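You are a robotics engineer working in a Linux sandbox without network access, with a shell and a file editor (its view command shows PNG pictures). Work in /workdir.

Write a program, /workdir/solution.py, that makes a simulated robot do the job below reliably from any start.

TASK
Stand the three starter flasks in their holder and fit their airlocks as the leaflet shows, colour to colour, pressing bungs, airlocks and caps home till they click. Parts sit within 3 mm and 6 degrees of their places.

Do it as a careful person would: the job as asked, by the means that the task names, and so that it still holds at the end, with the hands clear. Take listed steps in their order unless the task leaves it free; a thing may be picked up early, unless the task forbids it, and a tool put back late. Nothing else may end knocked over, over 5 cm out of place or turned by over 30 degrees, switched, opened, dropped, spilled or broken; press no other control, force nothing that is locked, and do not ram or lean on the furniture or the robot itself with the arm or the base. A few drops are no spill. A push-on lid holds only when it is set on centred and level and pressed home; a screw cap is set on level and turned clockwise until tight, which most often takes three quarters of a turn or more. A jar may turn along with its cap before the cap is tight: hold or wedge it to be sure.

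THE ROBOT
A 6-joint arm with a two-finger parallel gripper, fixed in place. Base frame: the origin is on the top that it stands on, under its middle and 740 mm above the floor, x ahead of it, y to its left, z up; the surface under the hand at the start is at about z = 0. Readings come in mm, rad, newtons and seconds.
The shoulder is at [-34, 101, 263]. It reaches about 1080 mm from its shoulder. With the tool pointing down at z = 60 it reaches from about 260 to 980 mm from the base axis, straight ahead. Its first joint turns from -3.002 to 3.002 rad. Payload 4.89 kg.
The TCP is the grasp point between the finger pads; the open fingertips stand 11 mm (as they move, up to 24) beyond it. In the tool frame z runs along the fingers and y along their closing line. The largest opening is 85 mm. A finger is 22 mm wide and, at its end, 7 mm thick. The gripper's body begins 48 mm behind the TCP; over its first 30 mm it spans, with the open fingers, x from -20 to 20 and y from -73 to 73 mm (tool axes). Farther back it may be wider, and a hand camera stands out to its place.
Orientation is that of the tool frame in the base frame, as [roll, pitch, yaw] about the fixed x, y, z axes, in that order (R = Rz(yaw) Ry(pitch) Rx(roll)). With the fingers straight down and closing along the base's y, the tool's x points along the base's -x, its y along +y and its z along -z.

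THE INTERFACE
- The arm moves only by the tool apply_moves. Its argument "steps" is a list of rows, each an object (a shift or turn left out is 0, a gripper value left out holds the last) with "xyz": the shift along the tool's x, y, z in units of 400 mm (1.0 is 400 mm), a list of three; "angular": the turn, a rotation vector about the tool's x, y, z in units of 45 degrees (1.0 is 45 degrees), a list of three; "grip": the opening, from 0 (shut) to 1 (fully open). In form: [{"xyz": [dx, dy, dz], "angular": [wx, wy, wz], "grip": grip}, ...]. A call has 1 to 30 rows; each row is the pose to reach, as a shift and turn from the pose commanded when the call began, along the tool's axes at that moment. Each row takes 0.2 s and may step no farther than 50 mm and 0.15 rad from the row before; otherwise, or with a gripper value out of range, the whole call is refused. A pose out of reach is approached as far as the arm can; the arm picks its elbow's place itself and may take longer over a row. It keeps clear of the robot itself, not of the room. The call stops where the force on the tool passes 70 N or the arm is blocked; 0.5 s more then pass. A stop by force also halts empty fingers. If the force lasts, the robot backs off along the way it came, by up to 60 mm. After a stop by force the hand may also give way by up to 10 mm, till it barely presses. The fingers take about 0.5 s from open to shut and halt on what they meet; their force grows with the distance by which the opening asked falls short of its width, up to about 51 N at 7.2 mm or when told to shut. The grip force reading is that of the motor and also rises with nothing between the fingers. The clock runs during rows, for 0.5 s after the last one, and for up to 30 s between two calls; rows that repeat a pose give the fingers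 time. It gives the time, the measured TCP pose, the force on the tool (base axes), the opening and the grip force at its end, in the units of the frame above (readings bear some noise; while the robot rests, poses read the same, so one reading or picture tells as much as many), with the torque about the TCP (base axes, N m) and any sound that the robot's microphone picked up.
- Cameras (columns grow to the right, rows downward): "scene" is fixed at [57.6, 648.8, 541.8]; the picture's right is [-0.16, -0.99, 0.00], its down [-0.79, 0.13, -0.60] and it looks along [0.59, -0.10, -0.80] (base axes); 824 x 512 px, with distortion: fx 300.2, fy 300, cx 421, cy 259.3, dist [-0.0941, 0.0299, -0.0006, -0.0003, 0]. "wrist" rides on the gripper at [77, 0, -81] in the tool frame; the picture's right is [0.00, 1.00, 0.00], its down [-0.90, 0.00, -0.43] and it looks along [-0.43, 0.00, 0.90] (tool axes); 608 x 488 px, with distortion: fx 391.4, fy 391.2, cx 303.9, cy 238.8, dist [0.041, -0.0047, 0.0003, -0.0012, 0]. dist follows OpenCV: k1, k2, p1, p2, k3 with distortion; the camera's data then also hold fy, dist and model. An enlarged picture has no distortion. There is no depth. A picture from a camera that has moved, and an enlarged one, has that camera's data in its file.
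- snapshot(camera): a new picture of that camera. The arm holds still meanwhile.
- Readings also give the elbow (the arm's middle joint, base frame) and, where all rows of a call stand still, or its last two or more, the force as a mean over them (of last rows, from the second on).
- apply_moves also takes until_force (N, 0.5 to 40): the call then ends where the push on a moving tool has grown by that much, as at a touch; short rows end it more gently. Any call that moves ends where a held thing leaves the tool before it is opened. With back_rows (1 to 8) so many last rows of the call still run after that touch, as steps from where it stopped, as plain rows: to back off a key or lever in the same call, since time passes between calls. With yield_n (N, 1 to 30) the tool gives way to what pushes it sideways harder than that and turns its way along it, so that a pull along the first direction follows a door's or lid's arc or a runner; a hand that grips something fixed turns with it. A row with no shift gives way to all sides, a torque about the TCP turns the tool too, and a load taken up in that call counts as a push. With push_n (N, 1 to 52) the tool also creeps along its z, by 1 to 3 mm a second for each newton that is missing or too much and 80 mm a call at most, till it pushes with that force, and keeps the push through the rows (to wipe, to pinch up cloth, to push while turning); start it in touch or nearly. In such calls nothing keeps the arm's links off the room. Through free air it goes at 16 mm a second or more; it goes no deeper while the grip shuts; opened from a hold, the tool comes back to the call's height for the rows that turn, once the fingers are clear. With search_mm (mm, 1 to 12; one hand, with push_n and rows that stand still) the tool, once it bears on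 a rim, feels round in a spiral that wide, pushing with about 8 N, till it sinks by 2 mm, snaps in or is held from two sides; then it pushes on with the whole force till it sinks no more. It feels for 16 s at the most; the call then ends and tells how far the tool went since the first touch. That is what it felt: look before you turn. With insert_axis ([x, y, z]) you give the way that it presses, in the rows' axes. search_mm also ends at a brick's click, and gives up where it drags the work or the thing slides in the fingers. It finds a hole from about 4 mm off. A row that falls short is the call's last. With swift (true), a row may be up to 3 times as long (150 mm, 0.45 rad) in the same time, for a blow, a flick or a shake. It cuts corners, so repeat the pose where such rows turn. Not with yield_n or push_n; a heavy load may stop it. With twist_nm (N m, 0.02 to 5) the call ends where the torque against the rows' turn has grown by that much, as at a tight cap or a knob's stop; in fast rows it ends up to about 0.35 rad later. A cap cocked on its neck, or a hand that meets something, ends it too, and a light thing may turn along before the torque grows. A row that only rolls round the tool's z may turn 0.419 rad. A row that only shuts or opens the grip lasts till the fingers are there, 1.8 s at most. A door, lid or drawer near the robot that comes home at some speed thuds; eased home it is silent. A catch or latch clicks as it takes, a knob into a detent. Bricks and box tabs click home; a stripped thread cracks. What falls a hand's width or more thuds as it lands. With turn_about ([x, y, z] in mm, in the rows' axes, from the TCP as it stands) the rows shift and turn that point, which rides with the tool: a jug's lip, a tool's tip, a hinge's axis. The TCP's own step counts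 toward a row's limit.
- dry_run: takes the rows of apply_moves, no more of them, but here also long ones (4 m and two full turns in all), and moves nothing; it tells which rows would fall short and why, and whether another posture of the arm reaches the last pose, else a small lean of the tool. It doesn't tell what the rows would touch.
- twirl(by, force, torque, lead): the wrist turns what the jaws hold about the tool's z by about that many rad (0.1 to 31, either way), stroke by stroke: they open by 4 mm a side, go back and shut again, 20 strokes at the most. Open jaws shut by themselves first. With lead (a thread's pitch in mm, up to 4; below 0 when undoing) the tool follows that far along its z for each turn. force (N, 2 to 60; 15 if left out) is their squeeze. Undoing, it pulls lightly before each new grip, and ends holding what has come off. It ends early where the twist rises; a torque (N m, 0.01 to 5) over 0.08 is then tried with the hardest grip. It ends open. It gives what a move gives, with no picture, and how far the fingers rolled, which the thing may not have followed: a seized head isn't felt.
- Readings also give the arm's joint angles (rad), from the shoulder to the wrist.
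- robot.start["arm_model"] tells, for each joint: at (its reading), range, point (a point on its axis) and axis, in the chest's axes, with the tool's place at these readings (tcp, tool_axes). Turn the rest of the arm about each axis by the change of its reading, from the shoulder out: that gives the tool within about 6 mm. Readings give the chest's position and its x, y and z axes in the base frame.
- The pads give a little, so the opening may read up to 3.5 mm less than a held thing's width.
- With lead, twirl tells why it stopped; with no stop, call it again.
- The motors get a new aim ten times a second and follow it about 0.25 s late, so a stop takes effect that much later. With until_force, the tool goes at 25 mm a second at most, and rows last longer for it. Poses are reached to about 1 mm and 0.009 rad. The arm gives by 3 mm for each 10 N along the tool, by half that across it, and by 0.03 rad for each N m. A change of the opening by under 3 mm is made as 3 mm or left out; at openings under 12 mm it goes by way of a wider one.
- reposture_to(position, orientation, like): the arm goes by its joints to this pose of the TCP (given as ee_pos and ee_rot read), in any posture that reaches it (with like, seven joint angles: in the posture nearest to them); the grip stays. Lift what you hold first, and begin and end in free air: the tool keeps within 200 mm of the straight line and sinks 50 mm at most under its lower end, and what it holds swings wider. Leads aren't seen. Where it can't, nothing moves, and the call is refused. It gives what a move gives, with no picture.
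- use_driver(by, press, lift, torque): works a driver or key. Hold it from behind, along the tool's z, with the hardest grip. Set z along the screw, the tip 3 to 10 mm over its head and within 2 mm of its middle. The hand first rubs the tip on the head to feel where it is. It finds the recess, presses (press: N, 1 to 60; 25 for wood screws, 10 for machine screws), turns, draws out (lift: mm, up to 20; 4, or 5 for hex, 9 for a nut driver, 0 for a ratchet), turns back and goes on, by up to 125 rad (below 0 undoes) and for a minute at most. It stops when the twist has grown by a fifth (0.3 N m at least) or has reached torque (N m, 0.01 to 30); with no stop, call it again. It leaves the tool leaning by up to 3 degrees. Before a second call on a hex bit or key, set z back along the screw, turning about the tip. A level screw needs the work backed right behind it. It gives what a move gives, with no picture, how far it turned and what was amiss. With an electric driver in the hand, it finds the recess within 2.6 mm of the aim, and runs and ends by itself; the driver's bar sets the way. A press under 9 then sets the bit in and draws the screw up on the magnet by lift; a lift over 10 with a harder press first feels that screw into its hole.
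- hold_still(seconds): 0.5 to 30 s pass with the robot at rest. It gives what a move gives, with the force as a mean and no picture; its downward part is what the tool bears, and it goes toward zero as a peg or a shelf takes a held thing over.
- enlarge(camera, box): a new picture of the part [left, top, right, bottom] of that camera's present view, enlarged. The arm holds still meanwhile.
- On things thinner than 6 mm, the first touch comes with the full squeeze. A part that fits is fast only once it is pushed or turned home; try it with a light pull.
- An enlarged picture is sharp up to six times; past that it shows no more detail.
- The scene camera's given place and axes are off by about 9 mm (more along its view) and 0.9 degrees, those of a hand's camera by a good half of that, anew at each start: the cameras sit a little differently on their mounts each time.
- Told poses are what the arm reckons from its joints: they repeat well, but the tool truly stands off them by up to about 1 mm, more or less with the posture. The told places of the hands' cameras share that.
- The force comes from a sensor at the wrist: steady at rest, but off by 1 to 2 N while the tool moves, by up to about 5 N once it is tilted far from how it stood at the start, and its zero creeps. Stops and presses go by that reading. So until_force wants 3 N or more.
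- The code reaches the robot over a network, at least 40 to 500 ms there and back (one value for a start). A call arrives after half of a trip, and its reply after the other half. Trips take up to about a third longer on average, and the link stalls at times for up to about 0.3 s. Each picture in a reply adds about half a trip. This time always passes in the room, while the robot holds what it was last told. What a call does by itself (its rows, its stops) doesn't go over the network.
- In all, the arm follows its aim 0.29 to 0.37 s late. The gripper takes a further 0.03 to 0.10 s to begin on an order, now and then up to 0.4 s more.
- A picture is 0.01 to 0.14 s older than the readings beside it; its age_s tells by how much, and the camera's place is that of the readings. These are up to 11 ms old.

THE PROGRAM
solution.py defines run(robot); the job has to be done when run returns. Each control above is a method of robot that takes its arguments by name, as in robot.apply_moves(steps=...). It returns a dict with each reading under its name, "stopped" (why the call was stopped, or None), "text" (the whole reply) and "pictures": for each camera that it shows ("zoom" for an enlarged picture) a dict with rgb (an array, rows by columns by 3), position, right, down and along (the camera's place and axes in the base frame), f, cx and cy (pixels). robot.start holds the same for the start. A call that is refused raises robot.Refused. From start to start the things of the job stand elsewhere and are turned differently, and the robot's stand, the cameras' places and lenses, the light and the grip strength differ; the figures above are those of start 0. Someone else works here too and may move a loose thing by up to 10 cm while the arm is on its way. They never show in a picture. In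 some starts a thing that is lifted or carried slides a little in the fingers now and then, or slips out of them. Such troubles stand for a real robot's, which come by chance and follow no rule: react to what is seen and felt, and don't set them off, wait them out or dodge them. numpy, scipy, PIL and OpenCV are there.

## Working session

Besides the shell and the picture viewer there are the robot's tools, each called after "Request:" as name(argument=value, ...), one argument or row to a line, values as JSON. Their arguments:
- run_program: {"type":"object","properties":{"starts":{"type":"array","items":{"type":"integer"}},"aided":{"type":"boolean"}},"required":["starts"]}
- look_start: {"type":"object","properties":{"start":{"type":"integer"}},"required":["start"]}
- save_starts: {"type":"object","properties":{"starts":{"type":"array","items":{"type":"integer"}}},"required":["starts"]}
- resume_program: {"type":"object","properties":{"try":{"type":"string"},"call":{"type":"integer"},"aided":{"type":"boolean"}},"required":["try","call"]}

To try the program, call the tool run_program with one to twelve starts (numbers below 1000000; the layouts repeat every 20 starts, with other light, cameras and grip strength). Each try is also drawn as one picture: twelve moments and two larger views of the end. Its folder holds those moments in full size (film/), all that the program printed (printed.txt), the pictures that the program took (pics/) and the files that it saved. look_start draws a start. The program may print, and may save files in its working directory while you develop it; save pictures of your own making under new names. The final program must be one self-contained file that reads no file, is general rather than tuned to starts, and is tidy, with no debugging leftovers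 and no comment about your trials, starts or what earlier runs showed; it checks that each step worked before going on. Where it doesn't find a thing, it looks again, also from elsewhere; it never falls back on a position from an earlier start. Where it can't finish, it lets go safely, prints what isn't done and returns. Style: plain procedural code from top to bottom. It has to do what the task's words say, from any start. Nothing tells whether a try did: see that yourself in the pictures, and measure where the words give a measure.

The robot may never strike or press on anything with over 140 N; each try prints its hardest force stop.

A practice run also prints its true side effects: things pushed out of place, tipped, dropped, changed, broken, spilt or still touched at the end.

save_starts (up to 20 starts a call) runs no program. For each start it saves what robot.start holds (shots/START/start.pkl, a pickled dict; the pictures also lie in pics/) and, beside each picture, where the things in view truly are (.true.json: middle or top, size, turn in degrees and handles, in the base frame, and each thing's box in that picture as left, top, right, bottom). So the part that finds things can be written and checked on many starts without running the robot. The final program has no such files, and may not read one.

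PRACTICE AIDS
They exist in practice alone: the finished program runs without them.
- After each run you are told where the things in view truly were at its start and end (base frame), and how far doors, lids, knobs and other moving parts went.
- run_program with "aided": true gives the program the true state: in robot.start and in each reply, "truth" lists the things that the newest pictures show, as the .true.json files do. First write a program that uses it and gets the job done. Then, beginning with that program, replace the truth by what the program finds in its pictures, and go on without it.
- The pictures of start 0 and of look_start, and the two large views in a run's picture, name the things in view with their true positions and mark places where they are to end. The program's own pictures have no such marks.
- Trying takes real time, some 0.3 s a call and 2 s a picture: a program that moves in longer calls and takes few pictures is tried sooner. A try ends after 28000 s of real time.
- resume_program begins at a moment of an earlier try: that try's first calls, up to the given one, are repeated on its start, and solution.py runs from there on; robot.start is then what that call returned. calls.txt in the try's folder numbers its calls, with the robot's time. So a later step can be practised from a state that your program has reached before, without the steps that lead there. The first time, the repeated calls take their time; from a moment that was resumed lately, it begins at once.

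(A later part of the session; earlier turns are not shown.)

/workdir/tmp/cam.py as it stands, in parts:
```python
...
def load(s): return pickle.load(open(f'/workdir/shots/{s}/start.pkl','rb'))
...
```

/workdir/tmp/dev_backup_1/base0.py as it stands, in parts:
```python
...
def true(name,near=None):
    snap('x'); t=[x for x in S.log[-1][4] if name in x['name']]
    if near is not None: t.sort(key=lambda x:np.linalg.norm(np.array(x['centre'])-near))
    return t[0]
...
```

```bash
cd /workdir; cat dev/p5_job.py
```

```text
# ---------------------------------------------------------------- looking about

# Places on the bench, in the holder's axes, whose views together cover it.
BENCH_VIEWS = ((-240, -130), (30, -140), (300, -130), (300, 210), (30, 130), (-240, 210))
SEEN = 0.3  # the least likeness of a part that is where it is thought to be


def view(target, distance, earlier=()):
    """A list with a picture of a place, taken from another side than the earlier ones; empty if there is no way."""
    try:
        travel(*viewpoint(target, distance, [unit(camera(pic)[0] - target) for pic in earlier]))
    except Trouble:
        return []
    return [take_picture()]


def view_bench(earlier=()):
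    places = [to_world(S.holder, (x, y, 0)) for x, y in BENCH_VIEWS]
    pics = []
    while places:
        nearest = int(np.argmin([np.linalg.norm(place - S.p) for place in places]))
        pics += view(places.pop(nearest), 480, earlier)
    return pics


def locate_holder():
    """Find the holder from afar, with either camera and from ever higher up, and then from close by."""
    for attempt in range(6):
        name = ("scene", "wrist")[attempt % 2]
        slide(np.r_[S.p[:2], max(S.p[2], 360 + 20 * attempt)], step=ROW_MM)
        far = classify(prepare(S.robot.snapshot(camera=name)["pictures"][name], name == "wrist"), S.cast)
        fit, S.holder = find_holder([far])
        if fit > 0.1:
            adjust([far], [on_table(S.holder)], (4, 3, 2))
            close = view(S.holder["o"], 480) or view(S.holder["o"], 360)
            fit, S.holder = find_holder(close or [far], cell=5.0)
            if fit > 0.25:
                adjust(close or [far], [on_table(S.holder, 20)], (14, 8, 4) if close else (4, 3, 2))
                return close
    raise Trouble("the holder was not found")


def survey():
    """Find the holder, the parts and the fixtures, and how the camera sits on the hand."""
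    close = locate_holder()
    S.doubt = 15.0
    wide = view_bench()
    for _ in range(2):
        close += view(S.holder["o"], 340, close)
    pics = wide + close
    if len(pics) < 2:
        raise Trouble("the arm could not look over the bench")
    table = top_view(pics, [chroma(pic) for pic in pics], to_world(S.holder, grid_of((-380, -300), (400, 180), 0, 10.0)))
    S.cast = np.median(table.reshape(-1, 2), 0) - TABLE_CHROMA
    for pic in pics:
        classify(pic, S.cast)
    adjust(pics, [on_table(S.holder)], (14, 10, 6, 3, 2), calibrate=True)
    S.mount_slack = 2.0
    find_fixtures(pics)
    S.parts = [dict(new_thing(kind, colour, S.holder["o"], np.eye(3)), state="lost", failures=0)
               for kind in ("flask", "bung", "cap", "airlock", "bell") for colour in COLOURS]
    found = [part for part in S.parts if find_part(pics, part)]
    adjust(pics, [on_table(S.holder)] + [at_rest(part) for part in found], (4, 3, 2), calibrate=True)
    if len(found) < len(S.parts):
        pics += view_bench(wide)
        for part in S.parts:
            if part["state"] == "lost":
                find_part(pics, part)
    S.keep_out, S.doubt = BENCH_GEAR, 0.0


def search(part, fallen=True):
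    """Look for a part round the place where it was, on its seat if it was over that, and then all over the bench."""
    last, part["state"] = middle_of(part), "lost"
    pics = []
    for distance in (400, 340, 440):
        pics += view(last * (1, 1, 0), distance, pics)
        if len(pics) > 1 and find_part(pics, part, last, fallen):
            return
    if np.linalg.norm(to_local(seat_of(part), last)[:2]) < 50 and find_on_seat(part):
        return
    if not find_part(view_bench(pics) + pics, part, None, True):
        raise Trouble("it was not found")


def shows_bell(pics, seat):
    """Whether the bright top of a bell shows inside an airlock."""
    light = [[sample(pic["light"], project(pic, to_world(seat, circle(r, length_of(seat), 24)))[None]) for pic in pics]
             for r in (5, 15)]
    return np.median(light[0]) > 1.15 * np.median(light[1])


def find_on_seat(part):
    """See whether a part has dropped onto its own seat."""
    if part["kind"] == "flask" or part_named(STEPS[STEPS.index(part["kind"]) - 1], part["colour"])["state"] != "fitted":
        return False
    seat = seat_of(part)
    pics = view(on_axis(seat, length_of(seat)), 240)
    if part["kind"] == "bell":
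        part.update(seat, state="fitted" if pics and shows_bell(pics, seat) else "lost")
    elif pics:
        pics += view(middle_of(seat), 240, pics)
        part.update(seat, o=on_axis(seat, ENTRY[part["kind"]] / 2), state="seated")
        adjust(pics, [freedom([part], part["o"], seat["R"], (1, 1, 6), (0.05, 0.05, 0))], (16, 8, 4, 2))
        if weigh(*likeness(pics, part)) < SEEN:
            part["state"] = "lost"
    return part["state"] != "lost"


def look_again(part):
    """Measure a loose part in a new picture; gives how far it was from where it was thought to be."""
    pics, before = [take_picture()], dict(part)
    adjust(pics, [at_rest(part)], (12, 6, 3, 2))
    if weigh(*likeness(pics, part)) < SEEN:
        part.update(before)
        if not find_part(pics, part, middle_of(part)):
            search(part, False)
            return np.inf
    return max(np.linalg.norm(on_axis(part, h) - on_axis(before, h)) for h in (0, length_of(part)))


def measure_column(pics, colour, lean=0.003):
    parts = column(colour)
    adjust(pics, [freedom(parts, parts[0]["o"], np.eye(3), (0.7, 0.7, 0.2), (lean, lean, 0))], (8, 4, 2, 2))


def look_at_load(part, goal):
    """Measure in one picture how the held part sits in the fingers and where the things stand that it goes into.

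    That it has slid down or swung between the fingers is believed only where this fits the picture clearly better."""
    pics, start, grip = [take_picture()], dict(part), on_axis(part, S.grasp["height"])
    swung = 0.95 if S.grasp["tries"] > 1 else 0.77
    fits = []
    for drop, swing, belief in ((0, 0, 1), (5, 0, 0.92), (10, 0, 0.92), (2, 0.14, swung), (2, -0.14, swung)):
        pivot, twist, shift = grip - drop * UP, turn(swing * S.R[:, 1]), 3 if drop else 1.5
        part.update(o=pivot + twist @ (start["o"] - grip), R=twist @ start["R"])
        group = freedom([part], pivot, S.R, (shift, 0.5, shift), (0.005, 0.06 if swing else 0.005, 0.005))
        fits.append((belief * (adjust(pics, [group], (12, 6, 3, 2))[0] + 20), dict(part)))
    part.update(max(fits, key=lambda fit: fit[0])[1])
    S.grasp.update(o=(part["o"] - S.p) @ S.R, R=S.R.T @ part["R"])
    if goal["state"] == "fitted" and part["kind"] != "flask":
        measure_column(pics, part["colour"])


# ---------------------------------------------------------------- handling

GIVE = np.array([0.2, 0.2, 0.4])  # mm for each N, along the tool's axes
ENTRY = {"flask": 16.0, "bung": 20.0, "airlock": 28.0, "bell": 31.0, "cap": 9.0}  # how far a part goes into or over its seat
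PLAY = {"bung": 2.0, "airlock": 1.1, "cap": 0.9}  # how far off its seat a part still finds its way
PRESS = {"flask": 20.0, "bung": 62.0, "airlock": 62.0, "cap": 62.0}


def fills_hand(grasp):
    return max(grasp["width"] - 12, 4) < S.width < grasp["width"] + 5


def check_hold():
    if not fills_hand(S.grasp):
        raise Trouble("it slipped from the fingers")


def back_off():
    """Leave the close quarters that the hand has gone into."""
    way, S.way_out = S.way_out, None
    if way is not None:
        slide(S.aim_p + way, step=17)


def pick_up(part, goals):
    """Take a part in a grasp that suits one of the goals; gives that goal."""
    for _ in range(6):
        plan = plan_move(part, goals)
        if plan is None:
            raise Trouble("there is no room to take it")
        grasp, pick, goal = plan
        p, R = hand_pose(part, grasp, pick["spin"])
        S.opening = pick["opening"]
        travel(p + pick["away"], R)
        if look_again(part) < 5:
            break
    else:
        raise Trouble("it is not where it was seen")
    p, R = hand_pose(part, grasp, pick["spin"])
    steer(p + 0.5 * pick["away"], R, step=18)
    S.way_out = pick["away"]
    if not steer(p, R, until_force=8):
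        raise Trouble("the fingers met something")
    set_opening(0)
    if not fills_hand(grasp):
        set_opening(pick["opening"])
        raise Trouble("the fingers did not take it")
    S.grasp = dict(grasp, o=grasp["o"] + (p - S.p) @ S.R * (1, 0, 1), tries=0)
    S.held, S.way_out, part["state"] = part, HOVER * pick["out"], "held"
    back_off()
    check_hold()
    return goal


def bring(pose, *heights, **options):
    """Take the held part straight to one height over a pose after the other, with the least turn of the hand."""
    R = align(axis_of(S.held), axis_of(pose)) @ S.R
    out = axis_of(pose) if pose["state"] == "fitted" else UP
    poses = [(S.aim_p, S.aim_R)]
    for height in heights:
        p = pose["o"] + height * out - R @ S.grasp["o"]
        poses += straight(*poses[-1], p + S.aim_p - S.p, R @ S.R.T @ S.aim_R, 20)
    return send(poses[1:], **options)


def carry(part, goal):
    """Bring the held part over its goal, true to it by sight; gives the pose at which to let go, and the way off."""
    S.grasp["tries"] += 1
    for _ in range(4):
        pose = release_pose(S.grasp, seat_of(part) if goal["state"] == "fitted" else goal)
        place = plan_reach(part, pose, S.grasp)
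        if place is None:
            raise Trouble("there is no room to put it down")
        p, R = hand_pose(pose, S.grasp, place["spin"])
        travel(p + HOVER * place["out"], R)
        check_hold()
        before = part["o"]
        look_at_load(part, goal)
        if np.linalg.norm(part["o"] - before) < 5:
            break
    S.way_out = HOVER * place["out"]
    return release_pose(S.grasp, seat_of(part) if goal["state"] == "fitted" else goal), place


def height_over(pose):
    return (S.held["o"] - pose["o"]) @ axis_of(pose)


def push_with(force, axis, rest):
    """Shift the aim so that the tool bears this force along an axis, and none across it."""
    return slide(S.aim_p + S.R @ (GIVE * ((S.force - rest - force * axis) @ S.R)))


def press(most, axis, rest):
    """Press along an axis, harder step by step, till it clicks or the force is reached."""
    for force in np.linspace(0, most, round(most / 8) + 1)[1:]:
        if S.clicked or not push_with(force, axis, rest):
            break


def feel_in(part, seat):
    """Lower the held part into its seat. Where it meets the rim, try the likeliest spot that is left."""
    entry, play = ENTRY[part["kind"]], PLAY[part["kind"]]
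    grid = grid_of((-8, -4), (8.1, 4.1), 0, 1 / 3).reshape(-1, 3)
    chances = np.exp(-np.linalg.norm(grid / (1.5, 0.8, 1), axis=1))  # the fingers hold it truest along their closing line
    nearby = np.exp(-(np.linalg.norm(grid[:, None] - grid, axis=-1) / play) ** 4)
    spots = seat["o"] + grid[:, :2] @ [np.cross(S.R[:, 1], axis_of(seat)), S.R[:, 1]]
    for _ in range(22):
        spot = dict(seat, o=spots[np.argmax(nearby @ chances)])
        bring(spot, height_over(seat) + 1.5, height_over(seat) + 1, -6, until_force=5)
        check_hold()
        if S.clicked or height_over(seat) < entry - 4:
            return
        if height_over(seat) > entry + 6:
            break
        chances *= 1 - 0.9 * nearby[np.linalg.norm(spots - part["o"], axis=1).argmin()]
    raise Trouble("it did not go in")


def settle(seat):
    """A flask has sixteen flats and sinks deepest at one turn for each: set it down at several turns to find that."""
    axis, pivot, p, R = axis_of(seat), S.held["o"], S.aim_p, S.aim_R

    def height_at(spin):
        twist = turn(spin * axis)
        turned, lifted = pivot + twist @ (p - pivot), S.aim_p + 20 * axis
        send([(lifted, S.aim_R)] * 2 + straight(lifted, S.aim_R, turned + 20 * axis, twist @ R, 20)
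             + [(turned + height * axis, twist @ R) for height in (20, 12, 6, 0, 0)])
        check_hold()
        return height_over(seat)

    spins = np.array([-3, -1, 1, 3]) * np.pi / 64
    heights = np.array([height_at(spin) for spin in spins])
    height_at(np.angle(-heights @ np.exp(16j * spins)) / 16)


def let_go(place):
    """Open the fingers and draw back."""
    S.held["state"] = "loose"
    S.held = S.grasp = None
    set_opening(place["opening"])
    S.way_out = place["away"]
    back_off()


def check_column(part):
    """See that a part stands where it belongs, on a flask that stands in its pocket."""
    kind, part["state"] = part["kind"], "fitted"
    pics = [take_picture()]
    measure_column(pics, part["colour"], 0.03 if kind in ("flask", "bung") else 0.003)
    if kind == "flask":
        floor = POCKET_FLOOR + CONES["flask"][0][1] * angle_between(axis_of(part), UP)  # a leaning one stands on its edge
        off = to_local(S.holder, part["o"]) - (pocket_x(part["colour"]), 0, floor)
        if np.linalg.norm(off) > 6 or angle_between(axis_of(part), UP) > 0.13:
            part["state"] = "loose"
            raise Trouble("it does not stand well in its pocket")
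        part["o"][2] = floor
    if not (shows_bell(pics, part) if kind == "bell" else colour_shown(pics[0], part) > 0.2):
        part["state"] = "loose"
        raise Trouble("it is not to be seen in its place")


def fit(part):
    """Take a part to its seat, press it home and check it."""
    kind = part["kind"]
    if S.held is None:
        pick_up(part, [seat_of(part)])
    seat, place = carry(part, seat_of(part))
    bring(seat, ENTRY[kind] + 5)
    rest, S.clicked = S.force, False
    if kind == "bell":
        if bring(seat, ENTRY[kind] + 4, 1, until_force=4):
            bring(seat, 0, until_force=4)
    elif kind == "flask":
        bring(seat, ENTRY[kind] + 4, -6, until_force=5)
        press(PRESS[kind], axis_of(seat), rest)
        settle(seat)
    else:
        feel_in(part, seat)
        press(PRESS[kind], axis_of(seat), rest)
    if kind != "bell":
        push_with(1, axis_of(seat), rest)
    check_hold()
    if kind in ("flask", "bell") and height_over(seat) > 4:
        raise Trouble("it did not go in")
    let_go(place)
    if kind != "flask":
        part.update(seat_of(part), state="seated")
    if kind in ("flask", "bell") or S.clicked:
        check_column(part)


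def press_down(part):
    """Press a part that rests on its seat home with the fingertips."""
    seat = seat_of(part)
    pushes = grasps_for(part, [(length_of(part), 0, (0, 12, 24, 36, 48), 0)])
    ways = [(push, way) for push in pushes if (way := plan_reach(part, seat, push))]
    if not ways:
        raise Trouble("there is no room to press it")
    push, way = min(ways, key=lambda pair: pair[0]["cost"] + pair[1]["cost"])
    p, R = hand_pose(seat, push, way["spin"])
    S.opening = 25.0
    travel(p + HOVER * axis_of(seat), R)
    rest, S.clicked, S.way_out = S.force, False, way["away"]
    steer(p - 5 * axis_of(seat), R, until_force=5)
    press(PRESS[part["kind"]], axis_of(seat), rest)
    slide(S.p + 6 * axis_of(seat))
    back_off()
    if not S.clicked:
        raise Trouble("it did not click")
    part.update(seat)
    check_column(part)


def move_aside(part):
    """Put a part down on a free spot of the table."""
    spots = free_spots(part)
    if S.held is None:
        spots = [pick_up(part, spots)]
    spot, place = carry(part, next((spot for spot in spots if plan_reach(part, spot, S.grasp)), spots[0]))
    bring(spot, 12)
    bring(spot, -6, until_force=4)
    check_hold()
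    let_go(place)
    part.update(spot)
    look_again(part)


def make_room(part):
    """Move a part aside if that is easy, and else the nearest loose one that can be taken."""
    part["failures"] += 1
    gaps = [(distance_to(part, to_world(other, skin(other))).min(), other) for other in S.parts
            if other["state"] == "loose" and other is not part]
    neighbours = [(other, np.inf) for gap, other in sorted(gaps, key=lambda pair: pair[0]) if gap < 70]
    for other, most in [(part, 140)] + neighbours + [(part, np.inf)]:
        if plan_move(other, free_spots(other), most) is not None:
            return move_aside(other)
    raise Trouble("there is no room to take it")


def recover(part):
    """After a step has failed, get the hand clear; a part that it doesn't hold has to be looked for anew."""
    if S.held is not None and not fills_hand(S.grasp):
        part, S.held, S.grasp = S.held, None, None
        S.way_out = 40 * UP
    back_off()
    if S.held is None and part["state"] not in ("seated", "fitted"):
        part["state"] = "lost"


# ---------------------------------------------------------------- the job

TRIES = 8


def begin(robot):
    S.robot, S.held, S.grasp, S.way_out, S.clicked, S.opening = robot, None, None, None, False, 85.0
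    S.fixtures, S.parts, S.faces = [], [], {}
    S.keep_out, S.doubt = BENCH_GEAR + UNSEEN, 35.0  # the doubt about where the wall is
    S.mount, S.mount_slack, S.cast = np.zeros(6), 7.0, np.zeros(2)
    S.random = np.random.default_rng(0)
    note(robot.start)
    S.aim_p, S.aim_R = S.p, S.R
    wrist = robot.start["pictures"]["wrist"]
    S.camera_place = (np.array(wrist["position"]) - S.p) @ S.R
    S.camera_axes = turn(turn_vector(np.array([wrist["right"], wrist["down"], wrist["along"]]) @ S.R))


def given_up(part):
    """Whether this part, or one that goes under it, has failed too often."""
    return any(other["colour"] == part["colour"] and other["state"] != "fitted" and other["failures"] >= TRIES
               and STEPS.index(other["kind"]) <= STEPS.index(part["kind"]) for other in S.parts)


def next_part():
    """The part to fit next: of the first step that isn't done, the one whose seat is farthest off."""
    for kind in STEPS:
        waiting = [part for part in S.parts if part["kind"] == kind and part["state"] != "fitted" and not given_up(part)]
        if waiting:
            return max(waiting, key=lambda part: (part["state"] in ("held", "seated"), np.linalg.norm(seat_of(part)["o"][:2])))
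    return None


def work():
    """Fit one part after the other, and deal with whatever comes between."""
    for _ in range(100):
        part = next_part()
        if part is None and S.held is None or S.held is not None and S.held["failures"] > TRIES + 2:
            return
        lost = [other for other in S.parts if other["state"] == "lost" and not given_up(other)]
        blocking = [other for other in S.parts if other["state"] == "loose" and other["failures"] < TRIES
                    and is_in_the_way(other)]
        if S.held is not None:
            again = S.held is part and not blocking and S.grasp["tries"] < 2 and S.grasp["firm"]
            part, action = S.held, fit if again else move_aside
        elif lost:
            part, action = lost[0], search
        elif part["state"] == "seated":
            action = press_down
        elif blocking:
            part, action = blocking[0], make_room
        else:
            plan = plan_move(part, [seat_of(part)], np.inf if part["failures"] else 200)
            action = make_room if plan is None or part["failures"] % 4 == 3 else fit
        try:
            action(part)
        except Trouble as trouble:
            print(f"{name_of(part)}: {trouble}")
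            part["failures"] += 1
            recover(part)


def finish():
    """Set down whatever is still held, take the hand clear and look the work over."""
    if S.held is not None:
        slide(S.aim_p - (S.held["o"][2] + 40) * UP, until_force=4)
        let_go({"opening": 70, "away": -STAND_OFF * S.R[:, 2]})
    pics = view(on_axis(S.holder, 150), 430)
    if not pics:
        slide(S.aim_p + 100 * UP)
    for colour in COLOURS:
        if pics and column(colour):
            measure_column(pics, colour)
            top = max(column(colour), key=lambda part: part["o"][2])
            if colour_shown(pics[0], top) < 0.2:
                top["state"] = "lost"


def run(robot):
    begin(robot)
    try:
        survey()
        work()
        finish()
    except Trouble as trouble:
        print(f"Stopped: {trouble}.")
    left = [f"{colour} {kind}" for kind in STEPS for colour in COLOURS
            if not S.parts or part_named(kind, colour)["state"] != "fitted"]
    print("Not done: " + ", ".join(left) if left else "All three flasks stand in the holder with their airlocks fitted.")
```

```bash
cd /workdir; cat tmp/lib.py; cat tmp/ed.py; for f in t8 t14 t26 t40 t34; do echo "--- $f"; cat tmp/$f.py; done; ls runs | tail -70 | tr '\n' ' '
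```

```text
import sys,time,pickle,os
os.chdir('/workdir')
for f in ('p1_geometry','p2_motion','p3_vision','p4_plan','p5_job'): exec(compile(open(f'dev/{f}.py').read(),f'dev/{f}.py','exec'))
np.set_printoptions(precision=2,suppress=True,linewidth=200)
def reset():
    S.camera_place=np.array([76.9,-.05,-80.2]); S.camera_axes=np.array([[0,1,0],[-.9027,0,-.4303],[-.4303,0,.9027]])
    S.doubt=0; S.held=S.grasp=None; S.clicked=False; S.opening=85.
    S.fixtures, S.parts, S.faces, S.keep_out = [], [], {}, BENCH_GEAR + UNSEEN
    S.mount, S.mount_slack, S.cast = np.zeros(6), 7.0, np.zeros(2)
    S.random = np.random.default_rng(0)
PAL=np.array([(0,0,255),(0,255,255),(255,80,0),(255,255,255),(0,120,0),(200,0,200),(0,255,0)],np.uint8)
def overlay(pic,things=None,k=1):
    numbers,faces,looks=draw(pic,known_things() if things is None else things)
    L=cv2.resize(looks[numbers].astype(np.uint8),None,fx=k,fy=k,interpolation=0)
    im=cv2.resize(np.clip(pic['rgb'][:,:,::-1],0,255).astype(np.uint8),None,fx=k,fy=k,interpolation=cv2.INTER_CUBIC)
    e=(cv2.morphologyEx(L,cv2.MORPH_GRADIENT,np.ones((2,2)))>0)
    im[e]=(0,255,0)
    return im
def maps_im(pic):
    return np.clip(pic['maps'][...,:4]@PAL[:4].astype(np.float32)+0.25*pic['rgb'][:,:,::-1],0,255).astype(np.uint8)
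def mont(ims,n,path='tmp/a.png',size=None):
    ims=[cv2.resize(i,size) if size else i for i in ims]
    while len(ims)%n: ims.append(np.zeros_like(ims[0]))
    cv2.imwrite(path,np.vstack([np.hstack(ims[i:i+n]) for i in range(0,len(ims),n)]))
S.doubt=0
NAMES={'flask':'taped flask','bung':'bung','airlock':'banded airlock','bell':'bell','cap':'dust cap'}
def true_of(part,T):
    c=[t for t in T if NAMES[part['kind']] in t['name'] and (part['kind']=='bell' or part['colour'] in t['name'])]
    return min(c,key=lambda t:np.linalg.norm(t['centre']-middle_of(part))) if c else None
def from_truth(T):
    out={}
    for t in T:
        for k,n in NAMES.items():
            if n in t['name'] and (k!='bell' or 'white' in t['name']):
                c=t['name'].split()[0]; c='red' if c=='white' else c
                if k=='airlock':
                    if t['tilt']!=90 or t['centre'][2]!=17: continue
                    a=level(np.radians(t['yaw']-90))
                else:
                    if t['tilt']>0: continue
                    a=UP
                p=new_thing(k,c,np.array(t['centre'])-a*OUTLINE[k][0][-1]/2,align(UP,a)); p['flat']=True
                out[(t['name'],tuple(t['centre']))]=p
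    return list(out.values())
def load_run(run):
    reset(); L=pickle.load(open(f'runs/{run}/log.pkl','rb')); pics=[]; T=[]
    for tag,raw,S.p,S.R,S.width,tr in L:
        pics.append(prepare(raw,tag!='scene')); T+=tr or []
    fit,S.holder=find_holder(pics[:1]); pics=pics[2:]
    grid=to_world(S.holder,grid_of((-380,-300),(400,180),0,10.))
    S.cast=np.median(top_view(pics,[chroma(p) for p in pics],grid).reshape(-1,2),0)-TABLE_CHROMA
    for p in pics: classify(p,S.cast)
    o=S.holder['o']
    fit,S.holder=find_holder(pics,o[:2]-260,o[:2]+260,4.)
    adjust(pics,[on_table(S.holder)],(14,10,6,3,2),True); S.mount_slack=2
    return pics,T
def load_pic(run,call):
    raw,st,T=pickle.load(open(f'runs/{run}/log/p{call:04d}.pkl','rb'))
    S.faces={}; vars(S).update(st)
    return classify(prepare(raw,True),S.cast),T
def crop(im,pic,P,half,k):
    c=(project(pic,P)*k).astype(int); h=int(half*k)
    im=cv2.copyMakeBorder(im,h,h,h,h,cv2.BORDER_CONSTANT)
    c=np.clip(c,0,np.array(im.shape[1::-1])-2*h)
    return im[c[1]:c[1]+2*h,c[0]:c[0]+2*h]
def rgb_im(pic,k=1): return cv2.resize(np.clip(pic['rgb'][:,:,::-1],0,255).astype(np.uint8),None,fx=k,fy=k,interpolation=cv2.INTER_CUBIC)
def fine_overlay(pic,things,k=4,reach=None):
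    im=rgb_im(pic,k)
    for thing,look,outline,pts in outlines(pic,things):
        cv2.polylines(im,[np.round(((outline+0.5)*k-0.5)*16).astype(np.int32)],True,(0,255,0) if look<BARE else (0,140,0),1,cv2.LINE_AA,4)
    if reach:
        pts,n,off=find_edges(pic,draw(pic,known_things()),things,reach)
        for p in project(pic,pts)+n*off[:,None]: cv2.circle(im,tuple(np.round(((p+0.5)*k-0.5)*16).astype(int).tolist()),24,(255,0,255),-1,cv2.LINE_AA,4)
    return im
def load_zoom(run,call):
    raw,st,T=pickle.load(open(f'runs/{run}/log/z{call:04d}.pkl','rb'))
    S.faces={}; vars(S).update(st)
    return raw,T
class Ed:
    def __init__(s,f): s.f='/workdir/dev/'+f+'.py'; s.s=open(s.f).read()
    def rep(s,a,b):
        assert s.s.count(a)==1,(s.s.count(a),a)
        s.s=s.s.replace(a,b); open(s.f,'w').write(s.s)
    def between(s,a,b,new):
        i=s.s.index(a); j=s.s.index(b,i) if b else len(s.s)
        s.s=s.s[:i]+new+s.s[j:]; open(s.f,'w').write(s.s)
--- t8
exec(open('/workdir/tmp/lib.py').read())
ims=[]
for c in map(int,sys.argv[2:]):
    pic,T=load_pic(sys.argv[1],c); ims.append(overlay(pic))
mont(ims,3)
--- t14
exec(open('/workdir/tmp/lib.py').read())
def why(part,pose,grasp):
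    fitted = pose["state"] == "fitted"
    touching = [part] + (column(part["colour"]) if fitted else [])
    width, spins = grasp['width'], np.arange(48) * np.pi / 24
    p, R = hand_pose(pose, grasp, spins)
    q=joints_for(p,R); ok=in_range(q)
    if not ok.any(): return 'range'
    f,r=clearance(q[ok],width,None,touching)
    f2,r2=clearance(q[ok],width+9,None,touching)
    i=np.argmax(np.minimum(f-2,r-7))
    pl=plan_reach(part,pose,grasp)
    return f'n{ok.sum()} f {f[i]:.1f}/{f2[i]:.1f} r {r[i]:.1f} e {elbow_room(q[ok])[i]:.0f} tilt {np.degrees(angle_between(R[ok][i][:,2],-UP)):.0f} {round(pl["cost"]) if pl else ""}'
run,c,kind,col=sys.argv[1:5]; c=int(c)
S.faces={}; vars(S).update(pickle.load(open(f'runs/{run}/log/c{c:04d}.pkl','rb'))); S.keep_out=BENCH_GEAR
part=part_named(kind,col); part['state']='loose'; print(part['o'],to_local(S.holder,part['o']),axis_of(part),[(f['kind'],to_local(S.holder,f['o'])) for f in S.fixtures])
print(sorted((round(distance_to(t,to_world(part,skin(part))).min()),t['kind'],t['colour']) for t in known_things() if t is not part)[:5])
for g in grasps_for(part,HOLDS[kind]+END_HOLDS*(kind=='airlock')):
    print(g['lowest'],round(np.degrees(np.arctan2(-g['R'][0, 2], -g['R'][2, 2]))),'pick',why(part,part,g),'| place',why(part,seat_of(part),g))
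--- t26
# planning-only walk through the job from a run's first checkpoint
exec(open('/workdir/tmp/lib.py').read())
import glob
def fake(part,goals,tag):
    plan=plan_move(part,goals)
    if plan is None: raise Trouble('no plan')
    g,pick,goal=plan; pose=release_pose(g,goal); place=plan_reach(part,pose,g)
    p,R=hand_pose(part,g,pick['spin']); S.opening=S.width=pick['opening']
    r1=find_route(joints_for(S.aim_p,S.aim_R),joints_for(p+pick['away'],R))
    S.held,S.grasp,part['state']=part,g,'held'; S.opening=0; S.width=g['width']
    p2,R2=hand_pose(pose,g,place['spin'])
    r2=find_route(joints_for(p+HOVER*pick['out'],R),joints_for(p2+HOVER*place['out'],R2))
    S.held=S.grasp=None; S.aim_p,S.aim_R=p2+place['away'],R2; S.p,S.R=S.aim_p,S.aim_R
    part.update(goal)
    tot=g['cost']+pick['cost']+place['cost']
    out.append(f"{tag}{part['colour'][0]}{part['kind'][:2]} {tot:.0f}"+(f"({g['lowest']},{np.degrees(np.arctan2(-g['R'][0,2],-g['R'][2,2])):.0f}:{g['cost']:.0f}+{pick['cost']:.0f}+{place['cost']:.0f})" if tot>50 else '')+(' NOROUTE1' if r1 is None else '')+(' NOROUTE2' if r2 is None else ''))
def fit(part): fake(part,[seat_of(part)],'')
def move_aside(part): fake(part,free_spots(part),'ASIDE ')
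def search(part,*a): part['failures']=99; raise Trouble('lost')
for run in sys.argv[1:]:
    fs=sorted(glob.glob(f'runs/{run}/log/c*.pkl'))
    if not fs: continue
    S.faces={}; vars(S).update(pickle.load(open(fs[0],'rb'))); S.keep_out=BENCH_GEAR; S.doubt=0
    for p in S.parts: p['failures']=0
    out=[]; t=time.time(); work(); print(run,f'{time.time()-t:.0f}s',', '.join(out))
--- t40
exec(open('/workdir/tmp/lib.py').read())
ims=[]
for a in sys.argv[1:]:
    run,c=a.split(':'); pic,T=load_pic(run,int(c)); ims+=[overlay(pic),maps_im(pic)]
mont(ims,4,size=(456,366))
--- t34
# planning-only survey from the scene picture
exec(open('/workdir/tmp/lib.py').read())
from multiprocessing import Pool
H=pickle.load(open('tmp/holders.pkl','rb'))
class R0:
    Refused=Exception
def one(n):
    cv2.setNumThreads(1)
    r=R0(); r.start=pickle.load(open(f'shots/{n}/start.pkl','rb')); begin(r)
    far=classify(prepare(r.start['pictures']['scene'],False),S.cast)
    fit,S.holder=find_holder([far]); adjust([far], [on_table(S.holder)], (4, 3, 2))
    xy,yaw=H[n%20]; yaw=np.round(yaw/(np.pi/2))*np.pi/2
    if n%20==4: xy=np.array([760,-255])
    true=new_thing('holder',None,np.r_[xy[:2],0],turn(yaw*UP))
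    out=f"{n} fit {fit:.2f} d{np.linalg.norm(S.holder['o']-true['o']):.0f} a{np.degrees(angle_between(S.holder['R'][:,0],level(yaw))):.1f}"
    gaps=[]
    def gap(q): gaps.append((440-55-to_local(true, SHOULDER + (UPPER_ARM, 0, 188, 0) @ arm_axes(q)[0])[:,1]).min())
    S.aim_p=np.r_[S.p[:2], max(S.p[2], 360)]; S.p=S.aim_p
    q=joints_for(S.aim_p,S.aim_R); gap(q[None])
    if not in_range(q): out+=' RANGE'+str(q)
    def go(t,d,away=()):
        try: p,R=viewpoint(t,d,away)
        except Trouble: return 'NOVIEW'
        route=find_route(joints_for(S.aim_p,S.aim_R),joints_for(p,R))
        if route is None: return 'NOROUTE'
        for a,b in zip(route,route[1:]): gap(np.linspace(a,b,30))
        S.aim_p=S.p=p; S.aim_R=S.R=R
        c=p+R@S.camera_place
        return f'{len(route)}/{np.degrees(angle_between(c-t,UP)):.0f}'
    out+=' '+go(S.holder['o'],480)
    S.doubt=15; S.holder=true
    for x,y in BENCH_VIEWS: out+=' '+go(to_world(S.holder,(x,y,0)),480)
    out+=' '+go(S.holder['o'],340)+f' gap {min(gaps):.0f}'
    return out if 'NO' in out or 'RANGE' in out or min(gaps)<11 or fit<0.35 or np.linalg.norm(S.holder['o']-true['o'])>30 else None
with Pool(2) as p:
    for r in p.map(one,list(map(int,sys.argv[1:])) or range(100)):
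        if r: print(r)
020_start12 020_start13 020_start5 021_start8 022_start8 023_start8 024_start8 025_start8 026_start8 027_start8 028_start8 029_start8 030_start0 030_start13 030_start18 030_start4 031_start0 032_start0 033_start0 034_start21 034_start22 034_start23 035_start24 035_start25 035_start26 036_start22 037_start22 038_start22 039_start20 039_start21 039_start23 039_start24 039_start25 039_start26 040_start21 041_start21 042_start21 043_start27 043_start28 043_start29 043_start30 043_start31 043_start32 043_start33 043_start34 043_start35 043_start36 043_start37 043_start38 044_start35 045_start28 046_start33 047_start33 048_start33 051_start40 051_start41 051_start43 051_start44 051_start45 051_start46 051_start48 051_start50 051_start53 051_start55 051_start58 051_start59 052_start48 053_start48 054_start48 055_start48 
```

```bash
cd /workdir; grep -v '^    ' runs/051_start46/full.txt | head -80; python - <<'E'
import json
t=json.load(open('shots/0/pics/000_scene.true.json')) if False else None
E
ls shots/0 shots/0/pics
```

```text
survey [142.3 540.1   0. ] [ 0.3  1.5 -9.5] [ 0.  -0.3  0.3] ['leaflet', 'stand'] lost []
  plan yellow flask: lean -15 lowest 113 cost 4+5 open 53.0 away [17.5  4.7 67.6]
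  plan: none for blue flask
  plan yellow airlock: lean -90 lowest 52 cost 0+5 open 51.5 away [ -2.3 -18.4  67.5]
  plan bell: lean -0 lowest 33 cost 0+0 open 39.5 away [ 0. -0. 70.]
  plan red airlock: lean -90 lowest 58 cost 25+30 open 51.5 away [16.1  9.1 67.5]
== aside red airlock red call 20 t 28.4 cpu 38
  plan red airlock: lean -90 lowest 58 cost 25+30 open 51.5 away [16.1  9.1 67.5]
  look 23: moved 1.7 [red airlock est [122.4 655.2  24.9] tilt 92.5 err [-0.6  0.2 -1.1] true tilt 93 z [6.0, 45.0]]
  load 29: shift [-0.1 -0.  -1.2] turn [ 0.  -0.4 -0.1] [red airlock est [436.1 524.4  64.8] tilt 90.5 err [-0.9  0.4 -0.2] true tilt 91 z [42.0, 87.0]]
  look 34: moved 2.7 [red airlock est [433.5 525.7  17. ] tilt 90.0 err [-0.5  0.7 -0. ] true tilt 90 z [-6.0, 41.0]]
  done [red airlock est [433.5 525.7  17. ] tilt 90.0 err [-0.5  0.7 -0. ] true tilt 90 z [-6.0, 41.0]]
  plan yellow flask: lean 15 lowest 113 cost 4+5 open 53.0 away [17.5  4.7 67.6]
  plan blue flask: lean -0 lowest 113 cost 0+6 open 53.0 away [-0. -0. 70.]
  plan yellow airlock: lean -90 lowest 52 cost 0+5 open 51.5 away [ -2.3 -18.4  67.5]
  plan bell: lean -0 lowest 33 cost 0+0 open 39.5 away [ 0. -0. 70.]
  plan blue flask: lean -0 lowest 113 cost 0+6 open 53.0 away [-0. -0. 70.]
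== fit blue flask blue call 34 t 81.7 cpu 43
  plan blue flask: lean -0 lowest 113 cost 0+6 open 53.0 away [-0. -0. 70.]
  look 36: moved 1.5 [blue flask est [284.8 358.4  70. ] tilt 0.0 err [-0.2  0.4  0. ] true tilt 0 z [0.0, 140.0]]
  load 42: shift [-0.9 -0.  -0.4] turn [ 0.1 -0.1 -0. ] [blue flask est [141.7 647.6 122.4] tilt 0.1 err [-0.3 -0.4 -0.6] true tilt 0 z [52.0, 193.0]]
  settled 51 height -0.63
  done NO CLICK [blue flask est [141.5 648.4  76.3] tilt 0.5 err [-0.5  0.4  0.3] true tilt 0 z [6.0, 146.0]]
  plan yellow flask: lean 15 lowest 113 cost 4+5 open 53.0 away [17.5  4.7 67.6]
  plan yellow airlock: lean -90 lowest 52 cost 0+5 open 51.5 away [ -2.3 -18.4  67.5]
  plan bell: lean -0 lowest 33 cost 0+0 open 39.5 away [ 0. -0. 70.]
  plan yellow flask: lean 15 lowest 113 cost 4+5 open 53.0 away [17.5  4.7 67.6]
== fit yellow flask yellow call 55 t 115.4 cpu 45
  plan yellow flask: lean 15 lowest 113 cost 4+5 open 53.0 away [17.5  4.7 67.6]
  look 57: moved 1.2 [yellow flask est [ 23.1 332.4  70. ] tilt 0.0 err [ 0.1 -1.6 -0. ] true tilt 0 z [0.0, 140.0]]
  load 63: shift [-0.1 -0.  -1.7] turn [ 0.2  0.3 -0.1] [yellow flask est [137.6 543.4 126.2] tilt 5.1 err [ 0.6 -1.6  1.2] true tilt 5 z [50.0, 200.0]]
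  settled 72 height 1.92
  done NO CLICK [yellow flask est [139.4 542.5  77.7] tilt 2.9 err [ 0.4 -0.5 -1.3] true tilt 6 z [4.0, 154.0]]
  plan yellow airlock: lean -90 lowest 52 cost 0+5 open 51.5 away [ -2.3 -18.4  67.5]
  plan bell: lean -0 lowest 33 cost 0+0 open 39.5 away [ 0. -0. 70.]
  plan red flask: lean -0 lowest 113 cost 0+6 open 53.0 away [-0. -0. 70.]
== fit red flask red call 76 t 150.3 cpu 47
  plan red flask: lean -0 lowest 113 cost 0+6 open 53.0 away [-0. -0. 70.]
  look 78: moved 1.4 [red flask est [330.9 205.9  70. ] tilt 0.0 err [-0.1 -0.1  0. ] true tilt 0 z [0.0, 140.0]]
  RECOVER red flask 83 [318.  244.3 215.1] 0.0
  plan yellow airlock: lean -90 lowest 52 cost 0+5 open 51.5 away [ -2.3 -18.4  67.5]
  plan bell: lean -0 lowest 33 cost 0+0 open 39.5 away [ 0. -0. 70.]
  SEARCH red flask 84
  plan yellow airlock: lean -90 lowest 52 cost 0+5 open 51.5 away [ -2.3 -18.4  67.5]
  plan bell: lean -0 lowest 33 cost 0+0 open 39.5 away [ 0. -0. 70.]
  plan: none for red flask
  plan: none for red flask
  plan: none for red flask
  RECOVER red flask 88 [420.9 267.6 218.5] 0.0
  plan yellow airlock: lean -90 lowest 52 cost 0+5 open 51.5 away [ -2.3 -18.4  67.5]
  plan bell: lean -0 lowest 33 cost 0+0 open 39.5 away [ 0. -0. 70.]
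  SEARCH red flask 88
  plan yellow airlock: lean -90 lowest 52 cost 0+5 open 51.5 away [ -2.3 -18.4  67.5]
  plan bell: lean -0 lowest 33 cost 0+0 open 39.5 away [ 0. -0. 70.]
  plan: none for red flask
  plan: none for red flask
  plan: none for red flask
  RECOVER red flask 92 [323.7 217.6 208.6] 0.0
  plan yellow airlock: lean -90 lowest 52 cost 0+5 open 51.5 away [ -2.3 -18.4  67.5]
  plan bell: lean -0 lowest 33 cost 0+0 open 39.5 away [ 0. -0. 70.]
  SEARCH red flask 92
  plan yellow airlock: lean -90 lowest 52 cost 0+5 open 51.5 away [ -2.3 -18.4  67.5]
  plan bell: lean -0 lowest 33 cost 0+0 open 39.5 away [ 0. -0. 70.]
  plan: none for red flask
  plan: none for red flask
  plan: none for red flask
  RECOVER red flask 96 [325.1 217.6 208.7] 0.0
  plan yellow airlock: lean -90 lowest 52 cost 0+5 open 51.5 away [ -2.3 -18.4  67.5]
  plan bell: lean -0 lowest 33 cost 0+0 open 39.5 away [ 0. -0. 70.]
  SEARCH red flask 96
  plan yellow airlock: lean -90 lowest 52 cost 0+5 open 51.5 away [ -2.3 -18.4  67.5]
  plan bell: lean -0 lowest 33 cost 0+0 open 39.5 away [ 0. -0. 70.]
  plan: none for red flask
  plan: none for red flask
  plan: none for red flask
  RECOVER red flask 100 [324.  218.1 208.6] 0.0
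  plan yellow airlock: lean -90 lowest 52 cost 0+5 open 51.5 away [ -2.3 -18.4  67.5]
  plan bell: lean -0 lowest 33 cost 0+0 open 39.5 away [ 0. -0. 70.]
  plan blue bung: lean -0 lowest 22 cost 0+0 open 56.0 away [ 0. -0. 70.]
== fit blue bung blue call 100 t 189.1 cpu 57
shots/0:
pics
start.pkl

shots/0/pics:
000_scene.json
000_scene.png
000_scene.true.json
000_wrist.json
000_wrist.png
000_wrist.true.json
```

```bash
cd /workdir; python tmp/t8.py 051_start46 $(ls runs/051_start46/log | grep p | sed 's/p0*//;s/.pkl//' | awk '$1>83 && $1<93' | tr '\n' ' '); ls runs/051_start46/log | head -40 | tr '\n' ' '
```

```text
c0020.pkl c0034.pkl c0055.pkl c0076.pkl c0100.pkl c0118.pkl c0136.pkl c0154.pkl c0173.pkl c0187.pkl c0201.pkl c0218.pkl p0004.pkl p0006.pkl p0008.pkl p0010.pkl p0012.pkl p0014.pkl p0016.pkl p0018.pkl p0020.pkl p0023.pkl p0029.pkl p0034.pkl p0036.pkl p0042.pkl p0055.pkl p0057.pkl p0063.pkl p0076.pkl p0078.pkl p0086.pkl p0088.pkl p0090.pkl p0092.pkl p0094.pkl p0096.pkl p0098.pkl p0100.pkl p0102.pkl 
```

View /workdir/tmp/a.png

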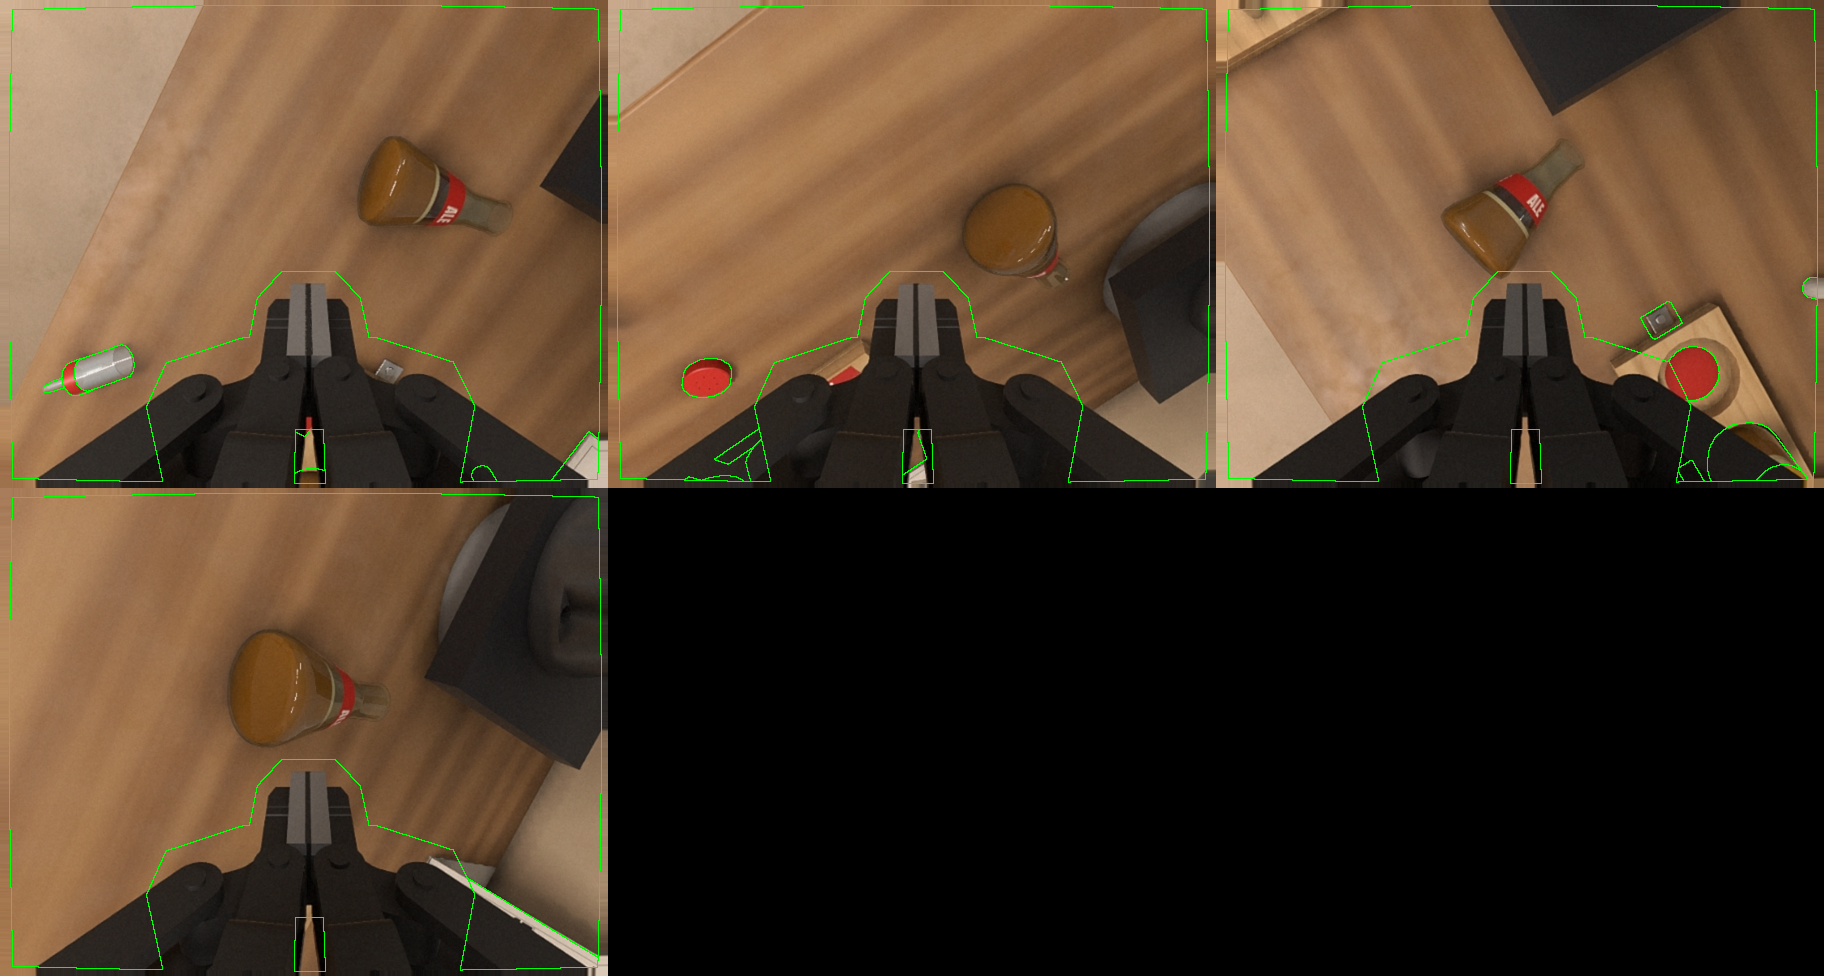

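```bash
cd /workdir; for r in 051_start45 039_start23; do echo "== $r"; grep -v '^    ' runs/$r/full.txt | grep -A14 RECOVER | grep -v 'plan' | head -14; done; cat tmp/t21.py; python tmp/t21.py $(ls runs | grep -E '^(043|051)_') 2>&1 | tail -40
```

```text
== 051_start45
  RECOVER yellow flask 48 [151.1 408.8 224.1] 0.0
  SEARCH yellow flask 49
== fit yellow flask yellow call 53 t 103.6 cpu 33
--
  RECOVER blue bung 101 [222.8 916.7  46.7] 55.9
  SEARCH blue bung 102
== fit blue bung blue call 106 t 187.2 cpu 36
  look 108: moved 0.6 [blue bung est [205.6 844.   16. ] tilt 0.0 err [-0.4 -0.  -0. ] true tilt 0 z [0.0, 32.0]]
  load 114: shift [ 0.  -0.1  0. ] turn [ 0.  -0.  -0.2] [blue bung est [142.6 647.5 187.8] tilt 0.8 err [-0.4 -0.5 -0.2] true tilt 1 z [172.0, 205.0]] [blue flask est [143.1 647.5  76.1] tilt 0.2 err [-0.9 -0.5  0.1] true tilt 0 z [6.0, 146.0]]
  done clicked [blue bung est [142.8 647.3 142.1] tilt 0.1 err [-0.2 -0.7  0.1] true tilt 0 z [126.0, 158.0]]
== fit yellow bung yellow call 124 t 213.3 cpu 37
  look 126: moved 1.2 [yellow bung est [185.4 768.8  16. ] tilt 0.0 err [-0.6 -0.2 -0. ] true tilt 0 z [0.0, 32.0]]
  load 132: shift [ 0.4  0.  -3.8] turn [ 0.  -0.1 -0. ] [yellow bung est [140.4 551.9 193.5] tilt 3.9 err [-0.6 -0.1  0.5] true tilt 4 z [175.0, 211.0]] [yellow flask est [141.8 543.9  78.2] tilt 3.8 err [-0.2 -0.1  0.2] true tilt 5 z [5.0, 152.0]]
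  done clicked [yellow bung est [139.6 548.5 144. ] tilt 4.4 err [-0.4 -0.5  0. ] true tilt 4 z [126.0, 162.0]]
== 039_start23
  RECOVER blue flask 38 [ 75.1 226.2 184.1] 0.0
  SEARCH blue flask 39
== fit blue flask blue call 43 t 107.7 cpu 37
  look 45: moved 0.3 [blue flask est [ 76. 219.  70.] tilt 0.0 err [-0.  1.  0.] true tilt 0 z [0.0, 140.0]]
  load 51: shift [-0.7  0.   0.2] turn [ 0.2 -0.1 -0.1] [blue flask est [193.7 597.7 121. ] tilt 0.3 err [-1.3  0.7  0. ] true tilt 0 z [51.0, 191.0]]
  done NO CLICK [blue flask est [192.6 598.5  76.8] tilt 0.7 err [-1.4  0.5  0.8] true tilt 0 z [6.0, 146.0]]
--
  RECOVER yellow airlock 219 [194.4 497.3 231.2] 33.2
== fit yellow airlock yellow call 220 t 407.3 cpu 47
  load 222: shift [0.6 0.2 0.2] turn [-0.1  1.7 -0.2] [yellow airlock est [185.7 499.4 222.3] tilt 7.0 err [ 0.7 -0.6  0.3] true tilt 10 z [173.0, 272.0]] [yellow bung est [189.  496.8 143.5] tilt 5.2 err [ 1.  -1.2 -1.5] true tilt 5 z [126.0, 163.0]]
  done clicked [yellow airlock est [186.5 499.5 178.4] tilt 5.6 err [ 1.5 -0.5 -1.6] true tilt 5 z [131.0, 228.0]]
== fit red airlock red call 256 t 463.5 cpu 48
  look 258: moved 1.2 [red airlock est [-160.  855.   17.] tilt 90.0 err [ 0. -1. -0.] true tilt 90 z [0.0, 34.0]]
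  load 264: shift [ 1.   0.1 -0.3] turn [ 0.1  1.3 -0.6] [red airlock est [196.7 383.4 224.4] tilt 1.3 err [ 1.7  0.4 -1.6] true tilt 1 z [179.0, 273.0]] [red bung est [193.6 381.8 142.4] tilt 0.1 err [ 0.6 -0.2  0.4] true tilt 0 z [126.0, 158.0]]
exec(open('/workdir/tmp/lib.py').read())
import glob
for run in sys.argv[1:]:
    first=None; n=0
    for f in sorted(glob.glob(f'runs/{run}/log/p*.pkl')):
        raw,st,T=pickle.load(open(f,'rb'))
        if st['held'] is None: first=None; continue
        vars(S).update(st)
        if first is None: first=dict(S.grasp)
        part=dict(S.held,o=S.p+S.R@first['o'],R=S.R@first['R'])
        t=true_of(part,T)
        if t is None: print(run,f[-8:-4],name_of(part),'no truth'); continue
        d=(np.array(t['centre'])-middle_of(part))
        tilt=np.degrees(np.arccos(min(1,axis_of(part)[2])))
        n+=1
        if np.linalg.norm(d)>2.4 or abs(tilt-t['tilt'])>1.6:
            print(run,f[-8:-4],name_of(part),'lean %.0f'%np.degrees(np.arctan2(-first['R'][0,2],-first['R'][2,2])),'world',d.round(1),'tool',(d@S.R).round(1),'tilt exp %.1f true %d'%(tilt,t['tilt']),'w',S.width)
    print(run,n)
043_start29 0188 blue airlock lean -90 world [0.3 2.4 3. ] tool [ 3.  -0.6  2.4] tilt exp 0.3 true 1 w 33.9
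043_start29 0261 red cap lean -24 world [2.8 2.1 0.8] tool [ 3.2 -1.3  0.6] tilt exp 0.4 true 0 w 40.3
043_start29 0295 blue cap lean -0 world [ 1.  -3.4  0.2] tool [ 3.5 -0.5 -0.2] tilt exp 0.3 true 0 w 40.6
043_start29 15
043_start30 7
043_start31 18
043_start32 15
043_start33 0
043_start34 0251 blue cap lean -0 world [-2.6 -0.4  0.5] tool [ 2.5  0.7 -0.5] tilt exp 0.4 true 0 w 40.8
043_start34 16
043_start35 0161 blue airlock lean -90 world [-0.8 -0.   2.5] tool [ 2.5 -0.1  0.8] tilt exp 0.2 true 0 w 33.8
043_start35 0181 yellow airlock lean -75 world [-1.1  0.3  2.1] tool [ 2.4 -0.3  0.4] tilt exp 4.1 true 4 w 33.5
043_start35 0200 red airlock lean -90 world [-0.6 -1.   2.9] tool [ 2.9 -0.6  0.9] tilt exp 0.2 true 0 w 33.5
043_start35 16
043_start36 15
043_start37 0156 blue airlock lean 75 world [-2.1  0.9  0.9] tool [-1.5 -0.6  2. ] tilt exp 0.5 true 1 w 34.1
043_start37 15
043_start38 0
051_start40 16
051_start41 15
051_start43 0170 blue airlock lean -75 world [-2.8  0.3 -0.5] tool [ 0.3 -0.4  2.9] tilt exp 0.7 true 1 w 33.6
051_start43 0207 red airlock lean 105 world [-1.6  0.3  3.6] tool [-3.2  1.   2.2] tilt exp 0.1 true 0 w 33.9
051_start43 0269 blue cap lean 24 world [-3.  -1.3  0.9] tool [-3.3 -0.5  0.5] tilt exp 0.2 true 1 w 40.0
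051_start43 16
051_start44 0200 blue airlock lean -90 world [0.4 1.1 2.6] tool [ 2.6 -0.1  1.1] tilt exp 0.1 true 1 w 34.4
051_start44 16
051_start45 0132 yellow bung lean -0 world [0.2 0.6 3.2] tool [ 0.   0.5 -3.3] tilt exp 3.8 true 4 w 28.1
051_start45 0190 yellow airlock lean -105 world [-1.4  0.   2.2] tool [ 1.8 -0.1  1.9] tilt exp 4.6 true 5 w 33.6
051_start45 0215 red airlock lean -75 world [-0.6  0.4  0. ] tool [0.1 0.6 0.3] tilt exp 0.2 true 3 w 33.1
051_start45 15
051_start46 11
051_start48 15
051_start50 16
051_start53 0183 red airlock lean -90 world [0.1 0.8 3.1] tool [3.1 0.5 0.6] tilt exp 0.1 true 0 w 34.4
051_start53 15
051_start55 0281 yellow cap lean 24 world [-1.7 -1.7  0.7] tool [-2.3  0.7  0.4] tilt exp 4.3 true 4 w 40.4
051_start55 0307 yellow cap lean 24 world [-1.8 -2.3  0.3] tool [-2.5  1.2  0.9] tilt exp 4.6 true 6 w 40.4
051_start55 17
051_start58 15
051_start59 17
```

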